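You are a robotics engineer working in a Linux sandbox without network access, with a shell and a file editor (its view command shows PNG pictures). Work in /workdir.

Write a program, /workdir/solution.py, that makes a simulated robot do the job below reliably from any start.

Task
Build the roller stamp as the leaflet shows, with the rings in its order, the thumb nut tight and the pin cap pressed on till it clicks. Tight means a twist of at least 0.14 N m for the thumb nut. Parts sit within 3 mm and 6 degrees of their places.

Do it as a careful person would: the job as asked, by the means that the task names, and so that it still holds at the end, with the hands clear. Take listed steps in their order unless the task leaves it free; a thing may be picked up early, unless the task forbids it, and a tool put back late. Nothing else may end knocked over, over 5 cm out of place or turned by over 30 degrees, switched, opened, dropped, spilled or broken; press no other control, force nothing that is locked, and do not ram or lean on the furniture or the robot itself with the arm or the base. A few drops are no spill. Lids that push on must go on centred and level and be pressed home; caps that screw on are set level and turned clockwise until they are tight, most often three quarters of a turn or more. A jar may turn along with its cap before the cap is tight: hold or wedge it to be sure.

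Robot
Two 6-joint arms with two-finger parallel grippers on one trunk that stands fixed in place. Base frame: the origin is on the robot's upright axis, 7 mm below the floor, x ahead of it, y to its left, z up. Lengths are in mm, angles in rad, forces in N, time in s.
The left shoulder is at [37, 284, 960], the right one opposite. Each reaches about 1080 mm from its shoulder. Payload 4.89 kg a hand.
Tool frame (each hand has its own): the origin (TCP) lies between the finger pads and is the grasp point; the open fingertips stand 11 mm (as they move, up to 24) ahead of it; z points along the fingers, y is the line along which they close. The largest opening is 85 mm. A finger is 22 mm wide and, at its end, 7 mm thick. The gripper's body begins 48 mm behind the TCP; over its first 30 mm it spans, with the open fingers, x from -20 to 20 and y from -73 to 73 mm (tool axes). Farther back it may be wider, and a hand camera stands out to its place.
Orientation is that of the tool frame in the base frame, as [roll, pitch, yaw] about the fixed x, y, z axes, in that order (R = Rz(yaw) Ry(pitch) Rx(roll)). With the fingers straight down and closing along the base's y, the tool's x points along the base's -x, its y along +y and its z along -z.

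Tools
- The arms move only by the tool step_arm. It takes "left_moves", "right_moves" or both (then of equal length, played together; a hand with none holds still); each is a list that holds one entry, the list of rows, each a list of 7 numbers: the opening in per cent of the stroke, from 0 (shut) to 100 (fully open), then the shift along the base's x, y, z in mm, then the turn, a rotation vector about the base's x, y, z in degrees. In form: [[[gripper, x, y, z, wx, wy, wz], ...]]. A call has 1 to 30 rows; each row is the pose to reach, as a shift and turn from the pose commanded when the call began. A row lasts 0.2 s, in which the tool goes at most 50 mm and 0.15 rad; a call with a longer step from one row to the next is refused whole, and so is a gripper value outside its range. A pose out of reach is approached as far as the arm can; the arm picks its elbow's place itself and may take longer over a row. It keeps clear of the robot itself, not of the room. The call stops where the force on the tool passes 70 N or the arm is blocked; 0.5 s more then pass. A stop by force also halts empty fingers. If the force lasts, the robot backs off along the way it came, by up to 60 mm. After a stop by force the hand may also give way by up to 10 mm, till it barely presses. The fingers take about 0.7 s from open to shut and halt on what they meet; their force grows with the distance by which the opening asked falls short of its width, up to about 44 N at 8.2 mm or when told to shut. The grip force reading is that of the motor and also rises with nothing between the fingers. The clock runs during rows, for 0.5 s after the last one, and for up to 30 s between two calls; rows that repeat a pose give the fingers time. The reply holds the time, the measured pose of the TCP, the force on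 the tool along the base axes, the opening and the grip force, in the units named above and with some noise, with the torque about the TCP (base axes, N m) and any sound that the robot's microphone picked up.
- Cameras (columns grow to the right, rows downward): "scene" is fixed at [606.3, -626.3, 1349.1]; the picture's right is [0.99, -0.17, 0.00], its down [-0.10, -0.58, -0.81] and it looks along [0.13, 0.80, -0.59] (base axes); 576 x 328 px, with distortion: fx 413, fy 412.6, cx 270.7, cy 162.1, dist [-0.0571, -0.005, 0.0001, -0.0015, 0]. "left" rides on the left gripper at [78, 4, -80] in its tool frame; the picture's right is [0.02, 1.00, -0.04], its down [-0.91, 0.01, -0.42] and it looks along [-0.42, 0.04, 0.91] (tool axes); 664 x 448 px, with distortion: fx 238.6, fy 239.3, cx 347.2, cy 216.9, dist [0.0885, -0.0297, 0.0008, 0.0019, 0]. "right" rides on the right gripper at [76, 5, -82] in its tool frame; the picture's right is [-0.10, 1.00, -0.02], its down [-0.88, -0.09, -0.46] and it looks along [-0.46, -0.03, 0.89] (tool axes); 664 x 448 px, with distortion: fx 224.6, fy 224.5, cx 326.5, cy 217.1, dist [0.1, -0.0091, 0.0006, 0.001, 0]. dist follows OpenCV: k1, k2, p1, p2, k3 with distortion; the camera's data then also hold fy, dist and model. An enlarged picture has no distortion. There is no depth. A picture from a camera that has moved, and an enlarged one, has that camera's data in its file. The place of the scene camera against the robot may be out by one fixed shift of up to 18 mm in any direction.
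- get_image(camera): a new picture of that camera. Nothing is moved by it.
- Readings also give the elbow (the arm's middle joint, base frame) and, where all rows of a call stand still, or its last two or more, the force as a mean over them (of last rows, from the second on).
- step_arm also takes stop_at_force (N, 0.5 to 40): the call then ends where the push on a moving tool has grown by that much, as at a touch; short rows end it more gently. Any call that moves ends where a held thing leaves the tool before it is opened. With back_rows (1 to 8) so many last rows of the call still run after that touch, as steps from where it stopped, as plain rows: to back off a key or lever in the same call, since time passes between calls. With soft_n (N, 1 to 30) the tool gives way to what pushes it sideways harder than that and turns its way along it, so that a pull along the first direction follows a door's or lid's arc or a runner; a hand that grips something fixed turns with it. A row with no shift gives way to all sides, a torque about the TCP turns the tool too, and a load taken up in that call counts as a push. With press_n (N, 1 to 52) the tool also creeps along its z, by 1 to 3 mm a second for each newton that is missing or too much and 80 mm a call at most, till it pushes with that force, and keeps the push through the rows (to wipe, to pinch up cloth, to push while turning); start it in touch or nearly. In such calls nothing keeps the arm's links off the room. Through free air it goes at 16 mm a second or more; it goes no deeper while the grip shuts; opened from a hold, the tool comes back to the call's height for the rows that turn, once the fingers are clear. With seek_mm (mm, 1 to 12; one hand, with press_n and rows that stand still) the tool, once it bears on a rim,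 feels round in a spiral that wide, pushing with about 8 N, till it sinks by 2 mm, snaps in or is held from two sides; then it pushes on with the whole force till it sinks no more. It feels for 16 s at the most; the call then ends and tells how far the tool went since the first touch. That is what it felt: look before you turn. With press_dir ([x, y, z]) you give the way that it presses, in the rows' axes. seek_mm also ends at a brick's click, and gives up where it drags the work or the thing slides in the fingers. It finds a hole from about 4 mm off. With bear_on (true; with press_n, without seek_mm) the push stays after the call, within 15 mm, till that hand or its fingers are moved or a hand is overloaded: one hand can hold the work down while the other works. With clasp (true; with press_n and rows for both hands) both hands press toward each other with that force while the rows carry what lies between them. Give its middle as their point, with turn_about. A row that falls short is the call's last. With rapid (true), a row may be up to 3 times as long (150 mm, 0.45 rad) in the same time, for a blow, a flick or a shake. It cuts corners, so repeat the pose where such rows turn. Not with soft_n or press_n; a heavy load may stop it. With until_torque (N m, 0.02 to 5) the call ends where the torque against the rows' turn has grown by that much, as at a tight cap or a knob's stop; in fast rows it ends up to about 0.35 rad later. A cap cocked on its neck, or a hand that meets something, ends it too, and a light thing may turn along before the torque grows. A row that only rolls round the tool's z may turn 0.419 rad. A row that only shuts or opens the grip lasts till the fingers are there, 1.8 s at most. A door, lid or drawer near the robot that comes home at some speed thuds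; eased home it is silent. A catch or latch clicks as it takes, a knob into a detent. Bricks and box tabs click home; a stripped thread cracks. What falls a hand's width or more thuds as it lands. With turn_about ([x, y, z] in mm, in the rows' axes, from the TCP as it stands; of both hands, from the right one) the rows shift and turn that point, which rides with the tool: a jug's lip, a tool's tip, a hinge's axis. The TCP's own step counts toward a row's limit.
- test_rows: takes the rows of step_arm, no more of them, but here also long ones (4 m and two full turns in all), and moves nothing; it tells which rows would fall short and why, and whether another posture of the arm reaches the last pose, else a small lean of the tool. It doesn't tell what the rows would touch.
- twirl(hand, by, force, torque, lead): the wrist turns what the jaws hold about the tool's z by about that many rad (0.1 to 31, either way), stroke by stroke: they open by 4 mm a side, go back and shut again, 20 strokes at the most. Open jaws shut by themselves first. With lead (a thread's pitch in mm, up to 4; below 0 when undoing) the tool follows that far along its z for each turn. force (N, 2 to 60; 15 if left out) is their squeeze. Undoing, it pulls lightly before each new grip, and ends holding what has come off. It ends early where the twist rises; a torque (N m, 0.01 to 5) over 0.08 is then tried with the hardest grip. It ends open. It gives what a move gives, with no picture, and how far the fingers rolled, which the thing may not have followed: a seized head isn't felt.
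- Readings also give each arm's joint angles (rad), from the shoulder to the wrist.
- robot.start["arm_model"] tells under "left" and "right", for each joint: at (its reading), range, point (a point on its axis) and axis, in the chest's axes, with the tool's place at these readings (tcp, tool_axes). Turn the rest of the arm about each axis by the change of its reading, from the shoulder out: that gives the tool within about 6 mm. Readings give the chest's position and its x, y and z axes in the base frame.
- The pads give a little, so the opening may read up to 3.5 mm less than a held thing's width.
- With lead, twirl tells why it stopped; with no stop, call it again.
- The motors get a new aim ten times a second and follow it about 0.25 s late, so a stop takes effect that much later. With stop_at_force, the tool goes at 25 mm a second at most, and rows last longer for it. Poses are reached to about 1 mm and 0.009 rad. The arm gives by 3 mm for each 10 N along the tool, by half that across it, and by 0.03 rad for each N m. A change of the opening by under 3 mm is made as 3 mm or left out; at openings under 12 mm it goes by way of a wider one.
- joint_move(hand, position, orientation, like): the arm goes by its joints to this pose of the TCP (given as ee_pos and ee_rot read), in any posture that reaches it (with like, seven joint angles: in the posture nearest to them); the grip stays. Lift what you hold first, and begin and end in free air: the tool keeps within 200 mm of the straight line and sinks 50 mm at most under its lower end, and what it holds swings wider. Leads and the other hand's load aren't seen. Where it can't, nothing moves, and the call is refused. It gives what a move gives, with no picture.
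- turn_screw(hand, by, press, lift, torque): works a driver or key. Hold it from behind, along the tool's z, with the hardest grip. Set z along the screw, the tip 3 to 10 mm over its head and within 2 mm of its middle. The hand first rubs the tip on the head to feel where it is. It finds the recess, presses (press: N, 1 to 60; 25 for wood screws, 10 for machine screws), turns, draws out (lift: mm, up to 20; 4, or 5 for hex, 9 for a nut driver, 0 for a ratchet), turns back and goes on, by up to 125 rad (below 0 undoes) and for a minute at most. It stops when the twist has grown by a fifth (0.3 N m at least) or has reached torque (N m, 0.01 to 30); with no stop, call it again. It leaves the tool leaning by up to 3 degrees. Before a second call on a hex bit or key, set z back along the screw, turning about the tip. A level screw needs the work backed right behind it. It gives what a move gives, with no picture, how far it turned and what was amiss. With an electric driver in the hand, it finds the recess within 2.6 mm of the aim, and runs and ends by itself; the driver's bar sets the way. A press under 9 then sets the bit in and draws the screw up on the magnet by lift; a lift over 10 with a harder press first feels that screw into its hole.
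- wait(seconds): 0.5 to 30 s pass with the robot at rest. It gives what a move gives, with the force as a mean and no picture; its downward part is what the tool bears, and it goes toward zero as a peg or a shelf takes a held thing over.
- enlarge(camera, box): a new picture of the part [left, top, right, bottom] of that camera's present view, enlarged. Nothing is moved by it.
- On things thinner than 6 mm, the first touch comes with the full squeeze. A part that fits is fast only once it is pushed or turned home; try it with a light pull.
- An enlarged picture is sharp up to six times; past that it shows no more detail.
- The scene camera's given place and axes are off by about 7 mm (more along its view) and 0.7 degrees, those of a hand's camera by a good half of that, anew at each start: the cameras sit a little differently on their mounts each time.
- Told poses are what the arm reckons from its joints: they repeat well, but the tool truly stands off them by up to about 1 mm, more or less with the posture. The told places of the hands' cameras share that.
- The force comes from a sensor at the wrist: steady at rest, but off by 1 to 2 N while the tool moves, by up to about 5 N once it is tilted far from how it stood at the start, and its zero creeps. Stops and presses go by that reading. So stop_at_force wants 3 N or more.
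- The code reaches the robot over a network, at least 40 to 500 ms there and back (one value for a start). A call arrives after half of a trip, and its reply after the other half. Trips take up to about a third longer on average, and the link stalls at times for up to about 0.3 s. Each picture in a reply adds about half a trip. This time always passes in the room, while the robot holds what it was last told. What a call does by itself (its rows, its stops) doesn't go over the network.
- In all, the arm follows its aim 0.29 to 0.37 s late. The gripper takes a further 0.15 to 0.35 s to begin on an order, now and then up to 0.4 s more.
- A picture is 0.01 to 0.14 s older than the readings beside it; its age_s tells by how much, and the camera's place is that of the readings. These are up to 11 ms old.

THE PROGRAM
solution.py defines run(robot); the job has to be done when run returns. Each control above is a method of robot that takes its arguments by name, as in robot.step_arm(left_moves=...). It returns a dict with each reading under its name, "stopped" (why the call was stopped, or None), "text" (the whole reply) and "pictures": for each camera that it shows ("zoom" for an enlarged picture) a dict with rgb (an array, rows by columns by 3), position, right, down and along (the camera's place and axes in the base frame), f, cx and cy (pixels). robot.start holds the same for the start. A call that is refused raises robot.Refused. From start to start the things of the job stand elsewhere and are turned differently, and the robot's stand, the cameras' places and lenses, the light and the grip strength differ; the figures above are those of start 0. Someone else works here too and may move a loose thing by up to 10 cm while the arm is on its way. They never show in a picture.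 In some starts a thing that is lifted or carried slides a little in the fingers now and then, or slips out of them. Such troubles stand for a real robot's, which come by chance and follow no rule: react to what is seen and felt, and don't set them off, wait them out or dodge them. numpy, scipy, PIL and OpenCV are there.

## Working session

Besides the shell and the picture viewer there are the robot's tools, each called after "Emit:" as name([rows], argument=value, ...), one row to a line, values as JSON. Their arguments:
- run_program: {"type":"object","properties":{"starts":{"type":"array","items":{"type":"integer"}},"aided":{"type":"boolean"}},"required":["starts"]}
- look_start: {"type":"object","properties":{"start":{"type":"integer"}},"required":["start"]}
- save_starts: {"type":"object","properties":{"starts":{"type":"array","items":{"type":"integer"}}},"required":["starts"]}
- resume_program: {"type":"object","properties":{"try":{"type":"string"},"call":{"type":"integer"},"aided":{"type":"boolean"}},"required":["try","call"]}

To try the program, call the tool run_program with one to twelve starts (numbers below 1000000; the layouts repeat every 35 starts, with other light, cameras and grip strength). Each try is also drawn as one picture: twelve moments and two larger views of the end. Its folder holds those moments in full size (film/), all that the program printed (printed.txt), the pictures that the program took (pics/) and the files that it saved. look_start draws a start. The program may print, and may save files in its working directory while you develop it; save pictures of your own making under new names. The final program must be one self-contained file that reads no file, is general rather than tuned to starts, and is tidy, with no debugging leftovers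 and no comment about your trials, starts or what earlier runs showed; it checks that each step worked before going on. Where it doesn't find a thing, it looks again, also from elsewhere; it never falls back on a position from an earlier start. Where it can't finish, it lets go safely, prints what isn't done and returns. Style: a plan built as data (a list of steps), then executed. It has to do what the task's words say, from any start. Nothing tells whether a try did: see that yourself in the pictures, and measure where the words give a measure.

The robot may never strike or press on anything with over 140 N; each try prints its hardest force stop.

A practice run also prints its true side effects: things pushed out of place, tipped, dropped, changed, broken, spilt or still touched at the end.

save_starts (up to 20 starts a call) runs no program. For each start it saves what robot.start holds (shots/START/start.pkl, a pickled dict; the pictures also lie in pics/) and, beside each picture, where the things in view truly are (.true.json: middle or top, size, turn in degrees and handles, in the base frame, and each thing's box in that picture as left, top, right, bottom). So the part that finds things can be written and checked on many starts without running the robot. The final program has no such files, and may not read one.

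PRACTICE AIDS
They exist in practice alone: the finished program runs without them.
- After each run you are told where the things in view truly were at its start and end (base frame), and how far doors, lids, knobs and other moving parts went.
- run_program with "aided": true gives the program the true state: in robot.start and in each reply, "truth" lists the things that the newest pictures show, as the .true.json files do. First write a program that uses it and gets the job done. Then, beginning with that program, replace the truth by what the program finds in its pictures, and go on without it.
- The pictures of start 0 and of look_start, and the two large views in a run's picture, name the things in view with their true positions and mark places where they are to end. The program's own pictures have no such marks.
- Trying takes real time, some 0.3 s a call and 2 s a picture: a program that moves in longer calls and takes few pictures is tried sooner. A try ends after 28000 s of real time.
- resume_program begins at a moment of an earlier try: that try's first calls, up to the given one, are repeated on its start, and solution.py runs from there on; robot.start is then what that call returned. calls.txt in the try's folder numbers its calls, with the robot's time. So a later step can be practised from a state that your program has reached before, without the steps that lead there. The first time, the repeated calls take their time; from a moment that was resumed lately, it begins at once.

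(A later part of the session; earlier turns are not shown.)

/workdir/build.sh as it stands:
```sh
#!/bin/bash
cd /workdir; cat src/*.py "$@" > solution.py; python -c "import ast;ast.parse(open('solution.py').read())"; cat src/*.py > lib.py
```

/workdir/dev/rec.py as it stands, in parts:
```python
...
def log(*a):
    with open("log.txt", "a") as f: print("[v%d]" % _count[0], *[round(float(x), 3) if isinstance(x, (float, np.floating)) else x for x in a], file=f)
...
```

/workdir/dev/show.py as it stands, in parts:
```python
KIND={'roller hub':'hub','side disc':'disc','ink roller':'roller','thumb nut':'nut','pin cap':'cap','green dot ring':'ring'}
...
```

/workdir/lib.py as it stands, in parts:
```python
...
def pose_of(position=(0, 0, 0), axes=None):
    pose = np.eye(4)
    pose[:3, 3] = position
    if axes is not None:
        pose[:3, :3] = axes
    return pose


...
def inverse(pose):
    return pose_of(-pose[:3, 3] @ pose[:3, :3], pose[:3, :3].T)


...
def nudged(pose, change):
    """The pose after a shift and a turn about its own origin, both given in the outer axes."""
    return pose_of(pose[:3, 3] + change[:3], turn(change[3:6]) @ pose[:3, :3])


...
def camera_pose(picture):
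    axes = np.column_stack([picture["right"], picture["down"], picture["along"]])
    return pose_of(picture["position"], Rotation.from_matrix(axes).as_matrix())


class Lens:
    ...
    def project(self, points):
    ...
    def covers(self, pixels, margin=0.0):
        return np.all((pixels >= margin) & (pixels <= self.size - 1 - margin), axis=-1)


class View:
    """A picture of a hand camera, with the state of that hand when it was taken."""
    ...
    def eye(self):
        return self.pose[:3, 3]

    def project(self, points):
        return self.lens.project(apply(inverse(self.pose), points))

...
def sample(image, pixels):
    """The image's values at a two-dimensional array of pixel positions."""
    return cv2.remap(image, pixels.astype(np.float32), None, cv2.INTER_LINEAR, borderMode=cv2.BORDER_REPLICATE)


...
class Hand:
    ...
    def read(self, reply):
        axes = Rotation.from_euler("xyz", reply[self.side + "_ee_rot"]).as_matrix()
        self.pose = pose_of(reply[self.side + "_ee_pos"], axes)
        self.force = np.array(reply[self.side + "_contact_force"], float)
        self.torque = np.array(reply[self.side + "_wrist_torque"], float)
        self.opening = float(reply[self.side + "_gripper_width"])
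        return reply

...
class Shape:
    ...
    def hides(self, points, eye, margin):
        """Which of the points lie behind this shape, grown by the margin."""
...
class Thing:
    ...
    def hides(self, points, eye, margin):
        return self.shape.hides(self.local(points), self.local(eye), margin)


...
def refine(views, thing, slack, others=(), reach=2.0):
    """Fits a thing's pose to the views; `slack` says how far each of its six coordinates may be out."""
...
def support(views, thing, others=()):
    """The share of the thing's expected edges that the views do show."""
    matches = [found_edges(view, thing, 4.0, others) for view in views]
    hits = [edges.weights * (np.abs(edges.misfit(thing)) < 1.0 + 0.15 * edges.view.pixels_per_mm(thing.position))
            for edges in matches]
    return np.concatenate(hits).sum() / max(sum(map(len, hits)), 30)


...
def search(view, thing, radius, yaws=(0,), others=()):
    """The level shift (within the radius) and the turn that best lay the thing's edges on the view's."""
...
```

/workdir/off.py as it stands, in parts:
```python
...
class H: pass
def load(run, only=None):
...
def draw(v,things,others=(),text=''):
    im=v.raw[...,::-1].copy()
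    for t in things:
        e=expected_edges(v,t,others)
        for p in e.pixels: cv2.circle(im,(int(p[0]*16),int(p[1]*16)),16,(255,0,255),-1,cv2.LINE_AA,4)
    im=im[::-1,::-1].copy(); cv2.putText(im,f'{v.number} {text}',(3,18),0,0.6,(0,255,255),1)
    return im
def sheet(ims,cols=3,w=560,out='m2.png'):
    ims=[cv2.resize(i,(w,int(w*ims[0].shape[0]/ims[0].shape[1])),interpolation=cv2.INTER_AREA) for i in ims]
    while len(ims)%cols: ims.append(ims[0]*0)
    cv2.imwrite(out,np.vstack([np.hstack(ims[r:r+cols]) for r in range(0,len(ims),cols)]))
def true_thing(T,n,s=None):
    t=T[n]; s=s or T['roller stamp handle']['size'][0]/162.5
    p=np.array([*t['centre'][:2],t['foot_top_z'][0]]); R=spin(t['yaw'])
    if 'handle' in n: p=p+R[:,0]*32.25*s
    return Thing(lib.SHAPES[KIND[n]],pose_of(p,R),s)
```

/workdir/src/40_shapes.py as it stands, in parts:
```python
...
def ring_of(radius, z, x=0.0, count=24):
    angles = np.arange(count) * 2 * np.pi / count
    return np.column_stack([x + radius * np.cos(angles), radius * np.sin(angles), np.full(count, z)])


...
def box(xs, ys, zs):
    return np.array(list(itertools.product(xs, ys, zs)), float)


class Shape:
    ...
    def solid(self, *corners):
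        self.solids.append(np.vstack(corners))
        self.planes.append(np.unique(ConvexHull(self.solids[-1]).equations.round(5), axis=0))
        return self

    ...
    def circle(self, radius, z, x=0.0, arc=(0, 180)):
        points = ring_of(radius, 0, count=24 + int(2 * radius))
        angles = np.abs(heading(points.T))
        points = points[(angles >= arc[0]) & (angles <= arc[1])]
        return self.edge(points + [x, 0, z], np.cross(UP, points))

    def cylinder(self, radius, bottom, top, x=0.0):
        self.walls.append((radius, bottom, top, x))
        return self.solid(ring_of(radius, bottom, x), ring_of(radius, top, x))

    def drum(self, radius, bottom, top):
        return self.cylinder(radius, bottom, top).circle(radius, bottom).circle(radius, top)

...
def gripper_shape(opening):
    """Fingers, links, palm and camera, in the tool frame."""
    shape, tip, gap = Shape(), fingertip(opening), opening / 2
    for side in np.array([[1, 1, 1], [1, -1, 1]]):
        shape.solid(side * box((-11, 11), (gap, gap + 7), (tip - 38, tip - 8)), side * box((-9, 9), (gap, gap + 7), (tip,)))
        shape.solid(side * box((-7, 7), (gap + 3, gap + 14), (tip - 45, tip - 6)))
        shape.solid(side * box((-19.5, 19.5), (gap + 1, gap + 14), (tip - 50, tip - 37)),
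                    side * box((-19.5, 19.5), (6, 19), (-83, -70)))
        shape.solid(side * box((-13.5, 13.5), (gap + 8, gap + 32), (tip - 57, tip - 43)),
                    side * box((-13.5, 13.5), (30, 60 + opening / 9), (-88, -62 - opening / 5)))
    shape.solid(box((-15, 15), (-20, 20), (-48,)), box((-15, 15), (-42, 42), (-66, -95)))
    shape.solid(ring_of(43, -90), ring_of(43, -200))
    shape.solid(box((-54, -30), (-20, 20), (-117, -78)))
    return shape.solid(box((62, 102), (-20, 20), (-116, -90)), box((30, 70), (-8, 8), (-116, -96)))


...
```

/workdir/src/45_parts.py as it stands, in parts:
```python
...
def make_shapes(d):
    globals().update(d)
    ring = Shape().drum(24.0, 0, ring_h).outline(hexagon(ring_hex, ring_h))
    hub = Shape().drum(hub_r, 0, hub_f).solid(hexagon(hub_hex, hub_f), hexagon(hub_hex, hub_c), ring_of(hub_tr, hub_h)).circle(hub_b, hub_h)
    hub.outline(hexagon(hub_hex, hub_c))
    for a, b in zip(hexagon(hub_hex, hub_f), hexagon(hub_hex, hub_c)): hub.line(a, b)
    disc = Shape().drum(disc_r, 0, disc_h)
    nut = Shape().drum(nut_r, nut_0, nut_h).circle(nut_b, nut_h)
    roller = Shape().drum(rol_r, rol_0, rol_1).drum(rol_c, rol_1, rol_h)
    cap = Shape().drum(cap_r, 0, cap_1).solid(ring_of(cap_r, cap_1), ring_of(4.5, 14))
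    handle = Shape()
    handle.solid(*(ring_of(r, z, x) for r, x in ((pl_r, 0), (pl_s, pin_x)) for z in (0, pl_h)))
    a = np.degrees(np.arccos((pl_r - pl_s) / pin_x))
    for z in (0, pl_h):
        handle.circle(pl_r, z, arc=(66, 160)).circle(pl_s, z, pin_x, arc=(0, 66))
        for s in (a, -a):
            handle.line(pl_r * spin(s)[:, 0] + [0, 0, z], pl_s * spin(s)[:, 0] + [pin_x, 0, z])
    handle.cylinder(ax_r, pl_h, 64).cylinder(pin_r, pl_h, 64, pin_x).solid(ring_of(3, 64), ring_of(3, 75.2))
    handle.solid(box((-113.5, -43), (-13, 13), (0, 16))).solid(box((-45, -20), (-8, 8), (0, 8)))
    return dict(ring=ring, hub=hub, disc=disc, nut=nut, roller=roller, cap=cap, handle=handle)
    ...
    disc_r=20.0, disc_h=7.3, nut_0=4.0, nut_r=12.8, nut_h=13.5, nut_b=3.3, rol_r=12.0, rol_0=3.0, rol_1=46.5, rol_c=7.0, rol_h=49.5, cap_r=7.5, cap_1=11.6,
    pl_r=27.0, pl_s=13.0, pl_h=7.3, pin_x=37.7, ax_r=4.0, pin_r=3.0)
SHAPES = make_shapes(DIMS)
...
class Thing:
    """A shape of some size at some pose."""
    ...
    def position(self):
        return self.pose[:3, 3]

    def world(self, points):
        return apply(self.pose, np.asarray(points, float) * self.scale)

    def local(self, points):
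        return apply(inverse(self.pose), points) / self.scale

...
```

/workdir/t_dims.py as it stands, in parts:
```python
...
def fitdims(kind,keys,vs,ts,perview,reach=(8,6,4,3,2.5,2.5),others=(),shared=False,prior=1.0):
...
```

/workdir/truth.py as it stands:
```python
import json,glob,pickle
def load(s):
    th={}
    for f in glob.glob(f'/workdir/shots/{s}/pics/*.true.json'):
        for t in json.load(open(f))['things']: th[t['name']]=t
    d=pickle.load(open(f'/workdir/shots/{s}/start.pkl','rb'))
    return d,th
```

View /workdir/m2.png

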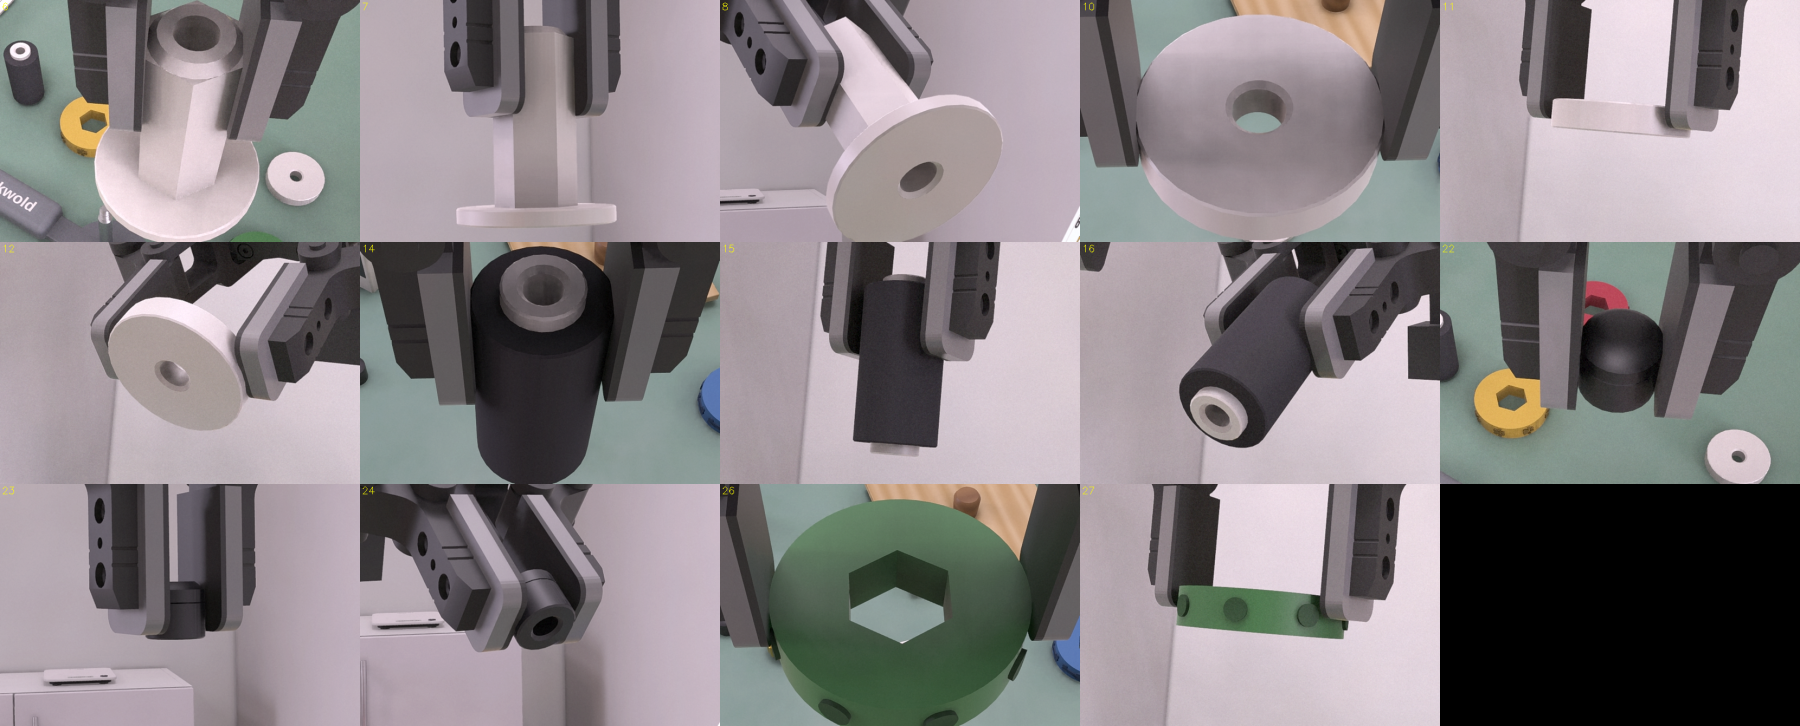

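```bash
cd /workdir
python - <<'E'
s=open('src/40_shapes.py').read()
s=s.replace('''    shape.solid(box((-54, -30), (-20, 20), (-117, -78)))
    return shape.solid(box((62, 102), (-20, 20), (-116, -90)), box((30, 70), (-8, 8), (-116, -96)))
''','''    return shape.solid(box((-54, -30), (-20, 20), (-117, -78)))
''').replace("Fingers, links, palm and camera,","Fingers, links and palm,")
open('src/40_shapes.py','w').write(s)
s=open('src/45_parts.py').read()
s=s.replace('''    handle.cylinder(ax_r, pl_h, 64).cylinder(pin_r, pl_h, 64, pin_x).solid(ring_of(3, 64), ring_of(3, 75.2))''','''    handle.cylinder(ax_r, pl_h, ax_h).cylinder(pin_r, pl_h, pin_h, pin_x).cylinder(th_r, 65.5, 74).circle(pin_r, pin_h, pin_x).circle(ax_r, ax_h).circle(pin_t, pin_h2, pin_x).circle(th_t, th_h)''').replace("ax_r=4.0,","ax_r=4.0, ax_h=63.5, pin_h=63.5, pin_h2=64.5, pin_t=2.0, th_r=2.9, th_t=1.8, th_h=75.2, disc_b=4.3, disc_c=6.5, rol_b=3.3, rol_d=48.5,")
s=s.replace("drum(disc_r, 0, disc_h)","drum(disc_r, 0.3, disc_h).circle(disc_b, disc_c)").replace(".drum(rol_c, rol_1, rol_h)",".drum(rol_c, rol_1, rol_h).drum(rol_c, 0.3, rol_0)")
open('src/45_parts.py','w').write(s)
E
./build.sh; cat > t_geom2.py <<'E'
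from t_dims import *
import re,json
C={('2','left'):[1.67,2.42,9.95,0.17,0.07,-0.17],('2','right'):[-2.42,-2.98,2.43,-0.1,-0.01,-0.11],('24','left'):[4.61,-3.92,-4.,-0.32,-0.15,-0.04],('24','right'):[0.38,0.65,-9.29,-0.27,0.04,0.16]}
K=dict(hub='hub_f hub_hex hub_c hub_h hub_b',disc='disc_h',nut='nut_r nut_0 nut_b',roller='rol_0 rol_1 rol_c rol_h',cap='cap_1',handle='pl_s pin_x ax_h pin_h pin_h2 pin_t th_r th_t th_h')
views,hands,T=load('runs/009_start24')
for l in open('runs/009_start24/log.txt'):
    m=re.match(r'\[v(\d+)\] POSE (\w+) (.*)',l)
    if not m or m[2] in('nut','ring'): continue
    n=int(m[1]); k=m[2]; t=Thing(lib.SHAPES[k],np.array(json.loads(m[3])),1.0523); vs=views[n-1:n+1]
    ts=[refine([v],search(v,t,3) if v is vs[0] else t,(3,3,3,1,2,3),reach=1.5 if v is vs[0] else 3) for v in vs]
    ts=fitdims(k,K[k].split(),vs,ts,[5]*6); print('   ',ts[0].position-ts[1].position,[round(float(support([v],t)),2) for v,t in zip(vs,ts)])
ims=[]
for st in('2','24'):
    views,hands,T=load('runs/006_start'+st)
    for s,h in hands.items(): h.correction=nudged(np.eye(4),C[st,s])
    for n,k in KIND.items():
        vs=[v for v in views if v.tag=='geom '+n]
        if not vs: continue
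        t=true_thing(T[0],n)
        ts=[refine([v],search(v,t,3),(3,3,1,.2,.2,3),reach=1) for v in vs]
        ts=fitdims(k,K[k].split(),vs,ts,[3,3,.5,.1,.1,1],reach=(6,4,3,2.5)); print('    z',np.array([u.position[2]-t.position[2] for u in ts]),[round(float(support([v],t)),2) for v,t in zip(vs,ts)])
        if k=='handle' and st=='24':
            for i,z in((6,7.3),(6,14),(4,None)):
                X,Y=np.meshgrid(np.arange(-125,55,.2),np.arange(-30,30,.2))
                P=np.stack([X,Y,0*X+z],-1) if z else np.stack([X,0*X+np.sign(ts[i].local(vs[i].eye)[1])*13,-Y],-1)
                im=sample(vs[i].raw,vs[i].project(ts[i].world(P)))[...,::-1].copy(); im[::50]=255; im[:,25::50]=255; ims.append(im)
sheet(ims,2,900)
E
python t_geom2.py
```

```text
hub {'hub_f': 3.64, 'hub_hex': 18.02, 'hub_c': 46.32, 'hub_h': 48.36, 'hub_b': 4.3}
    [ 1.39 -0.91  1.37] [0.96, 0.74]
disc {'disc_h': 7.4}
    [  1.53 -13.09   0.38] [0.77, 0.66]
roller {'rol_0': 3.13, 'rol_1': 44.86, 'rol_c': 7.08, 'rol_h': 47.59}
    [  1.64 -10.37   2.28] [0.47, 0.79]
cap {'cap_1': 11.49}
    [2.72 7.87 2.64] [0.95, 0.46]
handle {'pl_s': 13.04, 'pin_x': 37.62, 'ax_h': 63.51, 'pin_h': 63.37, 'pin_h2': 64.49, 'pin_t': 2.02, 'th_r': 2.98, 'th_t': 1.99, 'th_h': 74.56}
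    z [0.68 0.83 0.55 0.52 0.52 0.81 0.69 0.88] [0.87, 0.92, 0.87, 0.91, 0.82, 0.87, 0.78, 0.88]
hub {'hub_f': 3.19, 'hub_hex': 18.08, 'hub_c': 45.83, 'hub_h': 47.84, 'hub_b': 4.3}
    z [ 0.11 -0.19 -1.48 -0.54] [0.97, 1.0, 1.0, 0.97]
disc {'disc_h': 7.5}
    z [ 0.83  0.48 -1.04 -0.64] [1.0, 0.99, 1.0, 1.0]
roller {'rol_0': 4.29, 'rol_1': 47.4, 'rol_c': 7.02, 'rol_h': 50.4}
    z [ 0.57 -0.19 -1.7  -0.78] [0.92, 0.9, 0.9, 1.0]
nut {'nut_r': 14.43, 'nut_0': 3.09, 'nut_b': 3.4}
    z [ 0.65  0.23  0.33 -0.67] [0.38, 0.32, 0.37, 0.44]
cap {'cap_1': 11.73}
    z [-0.39  0.2  -0.16  0.45] [0.97, 0.97, 0.99, 1.0]
handle {'pl_s': 13.04, 'pin_x': 37.74, 'ax_h': 63.65, 'pin_h': 63.41, 'pin_h2': 64.5, 'pin_t': 2.05, 'th_r': 2.98, 'th_t': 2.0, 'th_h': 74.71}
    z [-0.97 -0.9  -1.08 -1.09 -1.17 -1.05  0.01 -0.04] [0.87, 0.88, 0.88, 0.85, 0.93, 0.92, 0.9, 0.97]
hub {'hub_f': 3.14, 'hub_hex': 18.1, 'hub_c': 45.78, 'hub_h': 47.79, 'hub_b': 4.25}
    z [1.22 0.84 1.07 1.63] [0.98, 0.98, 0.99, 0.93]
disc {'disc_h': 7.49}
    z [-0.14 -0.48 -0.62  0.03] [1.0, 0.99, 1.0, 1.0]
roller {'rol_0': 3.45, 'rol_1': 46.78, 'rol_c': 7.02, 'rol_h': 49.77}
    z [-0.79 -1.28 -1.13 -0.59] [0.91, 0.85, 0.9, 0.95]
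nut {'nut_r': 12.93, 'nut_0': 4.11, 'nut_b': 3.34}
    z [ 0.47  0.9   0.5  -1.21] [0.91, 0.91, 0.92, 0.74]
cap {'cap_1': 11.71}
    z [-0.29 -0.42 -0.13  0.76] [0.97, 0.99, 0.97, 1.0]
```

View /workdir/m2.png

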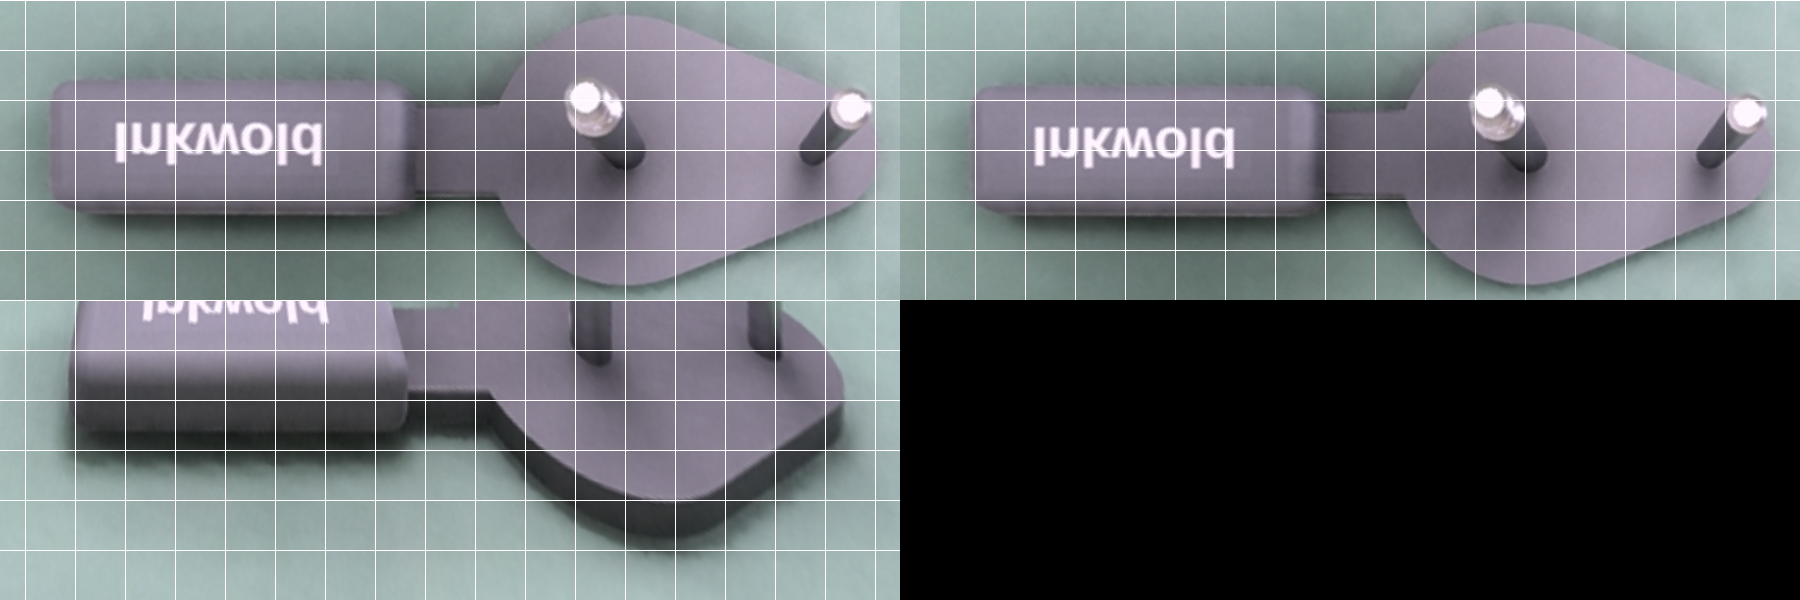

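Emit:
save_starts(starts=[35,36,37,38,39,40,41,42,43,44,70,71,72,73,74,75,76,77,78,79])

```text
shots/35: start.pkl, pics/000_scene.true.json, pics/000_right.true.json, pics/000_left.true.json
shots/36: start.pkl, pics/000_scene.true.json, pics/000_right.true.json, pics/000_left.true.json
shots/37: start.pkl, pics/000_scene.true.json, pics/000_right.true.json, pics/000_left.true.json
shots/38: start.pkl, pics/000_scene.true.json, pics/000_right.true.json, pics/000_left.true.json
shots/39: start.pkl, pics/000_scene.true.json, pics/000_right.true.json, pics/000_left.true.json
shots/40: start.pkl, pics/000_scene.true.json, pics/000_right.true.json, pics/000_left.true.json
shots/41: start.pkl, pics/000_scene.true.json, pics/000_right.true.json, pics/000_left.true.json
shots/42: start.pkl, pics/000_scene.true.json, pics/000_right.true.json, pics/000_left.true.json
shots/43: start.pkl, pics/000_scene.true.json, pics/000_right.true.json, pics/000_left.true.json
shots/44: start.pkl, pics/000_scene.true.json, pics/000_right.true.json, pics/000_left.true.json
shots/70: start.pkl, pics/000_scene.true.json, pics/000_right.true.json, pics/000_left.true.json
shots/71: start.pkl, pics/000_scene.true.json, pics/000_right.true.json, pics/000_left.true.json
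shots/72: start.pkl, pics/000_scene.true.json, pics/000_right.true.json, pics/000_left.true.json
shots/73: start.pkl, pics/000_scene.true.json, pics/000_right.true.json, pics/000_left.true.json
shots/74: start.pkl, pics/000_scene.true.json, pics/000_right.true.json, pics/000_left.true.json
shots/75: start.pkl, pics/000_scene.true.json, pics/000_right.true.json, pics/000_left.true.json
shots/76: start.pkl, pics/000_scene.true.json, pics/000_right.true.json, pics/000_left.true.json
shots/77: start.pkl, pics/000_scene.true.json, pics/000_right.true.json, pics/000_left.true.json
shots/78: start.pkl, pics/000_scene.true.json, pics/000_right.true.json, pics/000_left.true.json
shots/79: start.pkl, pics/000_scene.true.json, pics/000_right.true.json, pics/000_left.true.json
```

```bash
cd /workdir
cat > t_col.py <<'E'
from off import *
import truth as tr, os
views,hands,T=load('runs/006_start2',lambda n,t:t=='geom thumb nut')
ims=[draw(v,[]) for v in views[:3]]
names=list(KIND); cols=dict(zip(names,[(120,80,120),(200,200,200),(255,0,0),(0,0,255),(0,220,220),(0,200,0),(255,255,255),(90,90,90),(0,130,255),(255,0,255)])); cols['table']=(160,160,0)
A=np.zeros((448,664,3),np.uint8);B=A.copy();Cc=A.copy(); D={n:[] for n in cols}; TB=[]
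for s in sorted(map(int,os.listdir('shots'))):
    d,th=tr.load(s)
    if s in(0,35,70): print(s,[th[n]['centre'] for n in names[:4]],th[names[0]]['size'])
    assert all(th[n]['tilt']==0 for n in names if n in th)
    for side in('left','right'):
        p=d['pictures'][side]; h=H(); h.mount=inverse(pose_of(d[side+'_ee_pos'],Rotation.from_euler('xyz',d[side+'_ee_rot']).as_matrix()))@camera_pose(p); h.opening=85; h.correction=np.eye(4)
        v=View(p,h); zt=th[names[0]]['foot_top_z'][0]
        P=box(np.arange(660,900,12),np.arange(-250,200,12),(zt,)); px=v.project(P); ok=v.lens.covers(px,2)&~v.gripper.hides(P,v.eye,8)
        c=sample(v.rgb,px[ok][None])[0]; tb=np.median(c,0); TB.append(tb)
        f=lambda c:np.log((c+6)/(tb+6))
        D['table']+=list(f(c[::12]))
        for n in names:
            if n not in th: continue
            t=true_thing(th,n); k=KIND[n]
            if not v.lens.covers(v.project(t.position),25) or v.gripper.hides(t.world(t.shape.corners),v.eye,8).any() or np.linalg.norm(t.position-v.eye)>520: continue
            t=search(v,t,12)
            loc=dict(ring=ring_of(16,11),hub=ring_of(3,20),disc=ring_of(12,8),nut=ring_of(7,13),cap=ring_of(2,8),roller=ring_of(3,18),handle=ring_of(17,7))[k]
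            D[n].append(f(np.median(sample(v.rgb,v.project(t.world(loc))[None])[0],0)))
TB=np.array(TB); print('table',TB.min(0),TB.max(0),np.percentile(np.log(TB[:,[0,2]]/TB[:,1:2]),[0,50,100],axis=0).T)
for n in ['table']+names:
    x=np.array(D[n]); F=np.column_stack([x.mean(1),x[:,0]-x[:,1],x[:,2]-x[:,1]])
    print(n,len(x),*np.percentile(F,[2,10,50,90,98],axis=0).T)
    for l,a,b in F:
        cv2.circle(A,(int(230+a*200),int(150-b*200)),2,cols[n],-1); cv2.circle(B,(int(230+a*200),int(170-l*150)),2,cols[n],-1); cv2.circle(Cc,(int(400+b*200),int(170-l*150)),2,cols[n],-1)
sheet(ims+[A,B,Cc],3,560)
E
python t_col.py
```

```text
0 [[785.0, 118.0, 783.0], [724.0, -76.0, 770.0], [800.0, -161.0, 752.0], [650.0, 242.0, 752.0]] [156.0, 52.0, 72.0]
35 [[785.0, 118.0, 783.0], [724.0, -76.0, 770.0], [800.0, -161.0, 752.0], [650.0, 242.0, 752.0]] [156.0, 52.0, 72.0]
70 [[785.0, 118.0, 783.0], [724.0, -76.0, 770.0], [800.0, -161.0, 752.0], [650.0, 242.0, 752.0]] [156.0, 52.0, 72.0]
table [55.24 65.61 58.56] [157.63 183.   166.7 ] [[-0.35 -0.19 -0.07]
 [-0.34 -0.17  0.05]]
table 4997 [-0.75 -0.22 -0.    0.07  0.35] [-0.19 -0.02 -0.    0.18  0.42] [-0.46 -0.02  0.    0.06  0.24]
roller stamp handle 9 [-0.31 -0.3  -0.19 -0.07 -0.06] [0.1  0.13 0.16 0.18 0.19] [0.16 0.18 0.22 0.24 0.25]
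roller hub 27 [-0.1  -0.    0.31  0.52  0.58] [0.13 0.14 0.18 0.23 0.26] [-0.01  0.02  0.09  0.15  0.18]
blue bone ring 33 [-0.29 -0.27 -0.12  0.05  0.09] [-0.41 -0.3  -0.2  -0.08 -0.01] [0.5  0.52 0.64 0.72 0.77]
red heart ring 26 [-0.52 -0.37 -0.13  0.    0.06] [0.91 0.95 1.1  1.34 1.48] [-0.5  -0.17  0.05  0.4   0.43]
yellow paw ring 31 [-0.14 -0.    0.13  0.31  0.33] [0.21 0.26 0.35 0.44 0.46] [-1.51 -1.31 -0.98 -0.62 -0.53]
green dot ring 37 [-0.41 -0.37 -0.17 -0.04 -0.02] [-0.51 -0.47 -0.33 -0.25 -0.2 ] [-0.54 -0.4  -0.3  -0.17 -0.16]
side disc 38 [0.4  0.54 0.64 0.76 0.81] [0.13 0.15 0.19 0.24 0.28] [0.03 0.06 0.12 0.18 0.21]
ink roller 37 [-1.59 -1.48 -1.19 -0.98 -0.91] [0.11 0.15 0.2  0.26 0.28] [0.   0.08 0.19 0.25 0.28]
thumb nut 38 [-0.51 -0.44 -0.15  0.09  0.19] [0.29 0.37 0.45 0.5  0.55] [-1.46 -1.15 -0.79 -0.57 -0.48]
pin cap 34 [-0.85 -0.62 -0.43 -0.35 -0.3 ] [0.11 0.14 0.17 0.23 0.25] [0.09 0.11 0.17 0.22 0.25]
```

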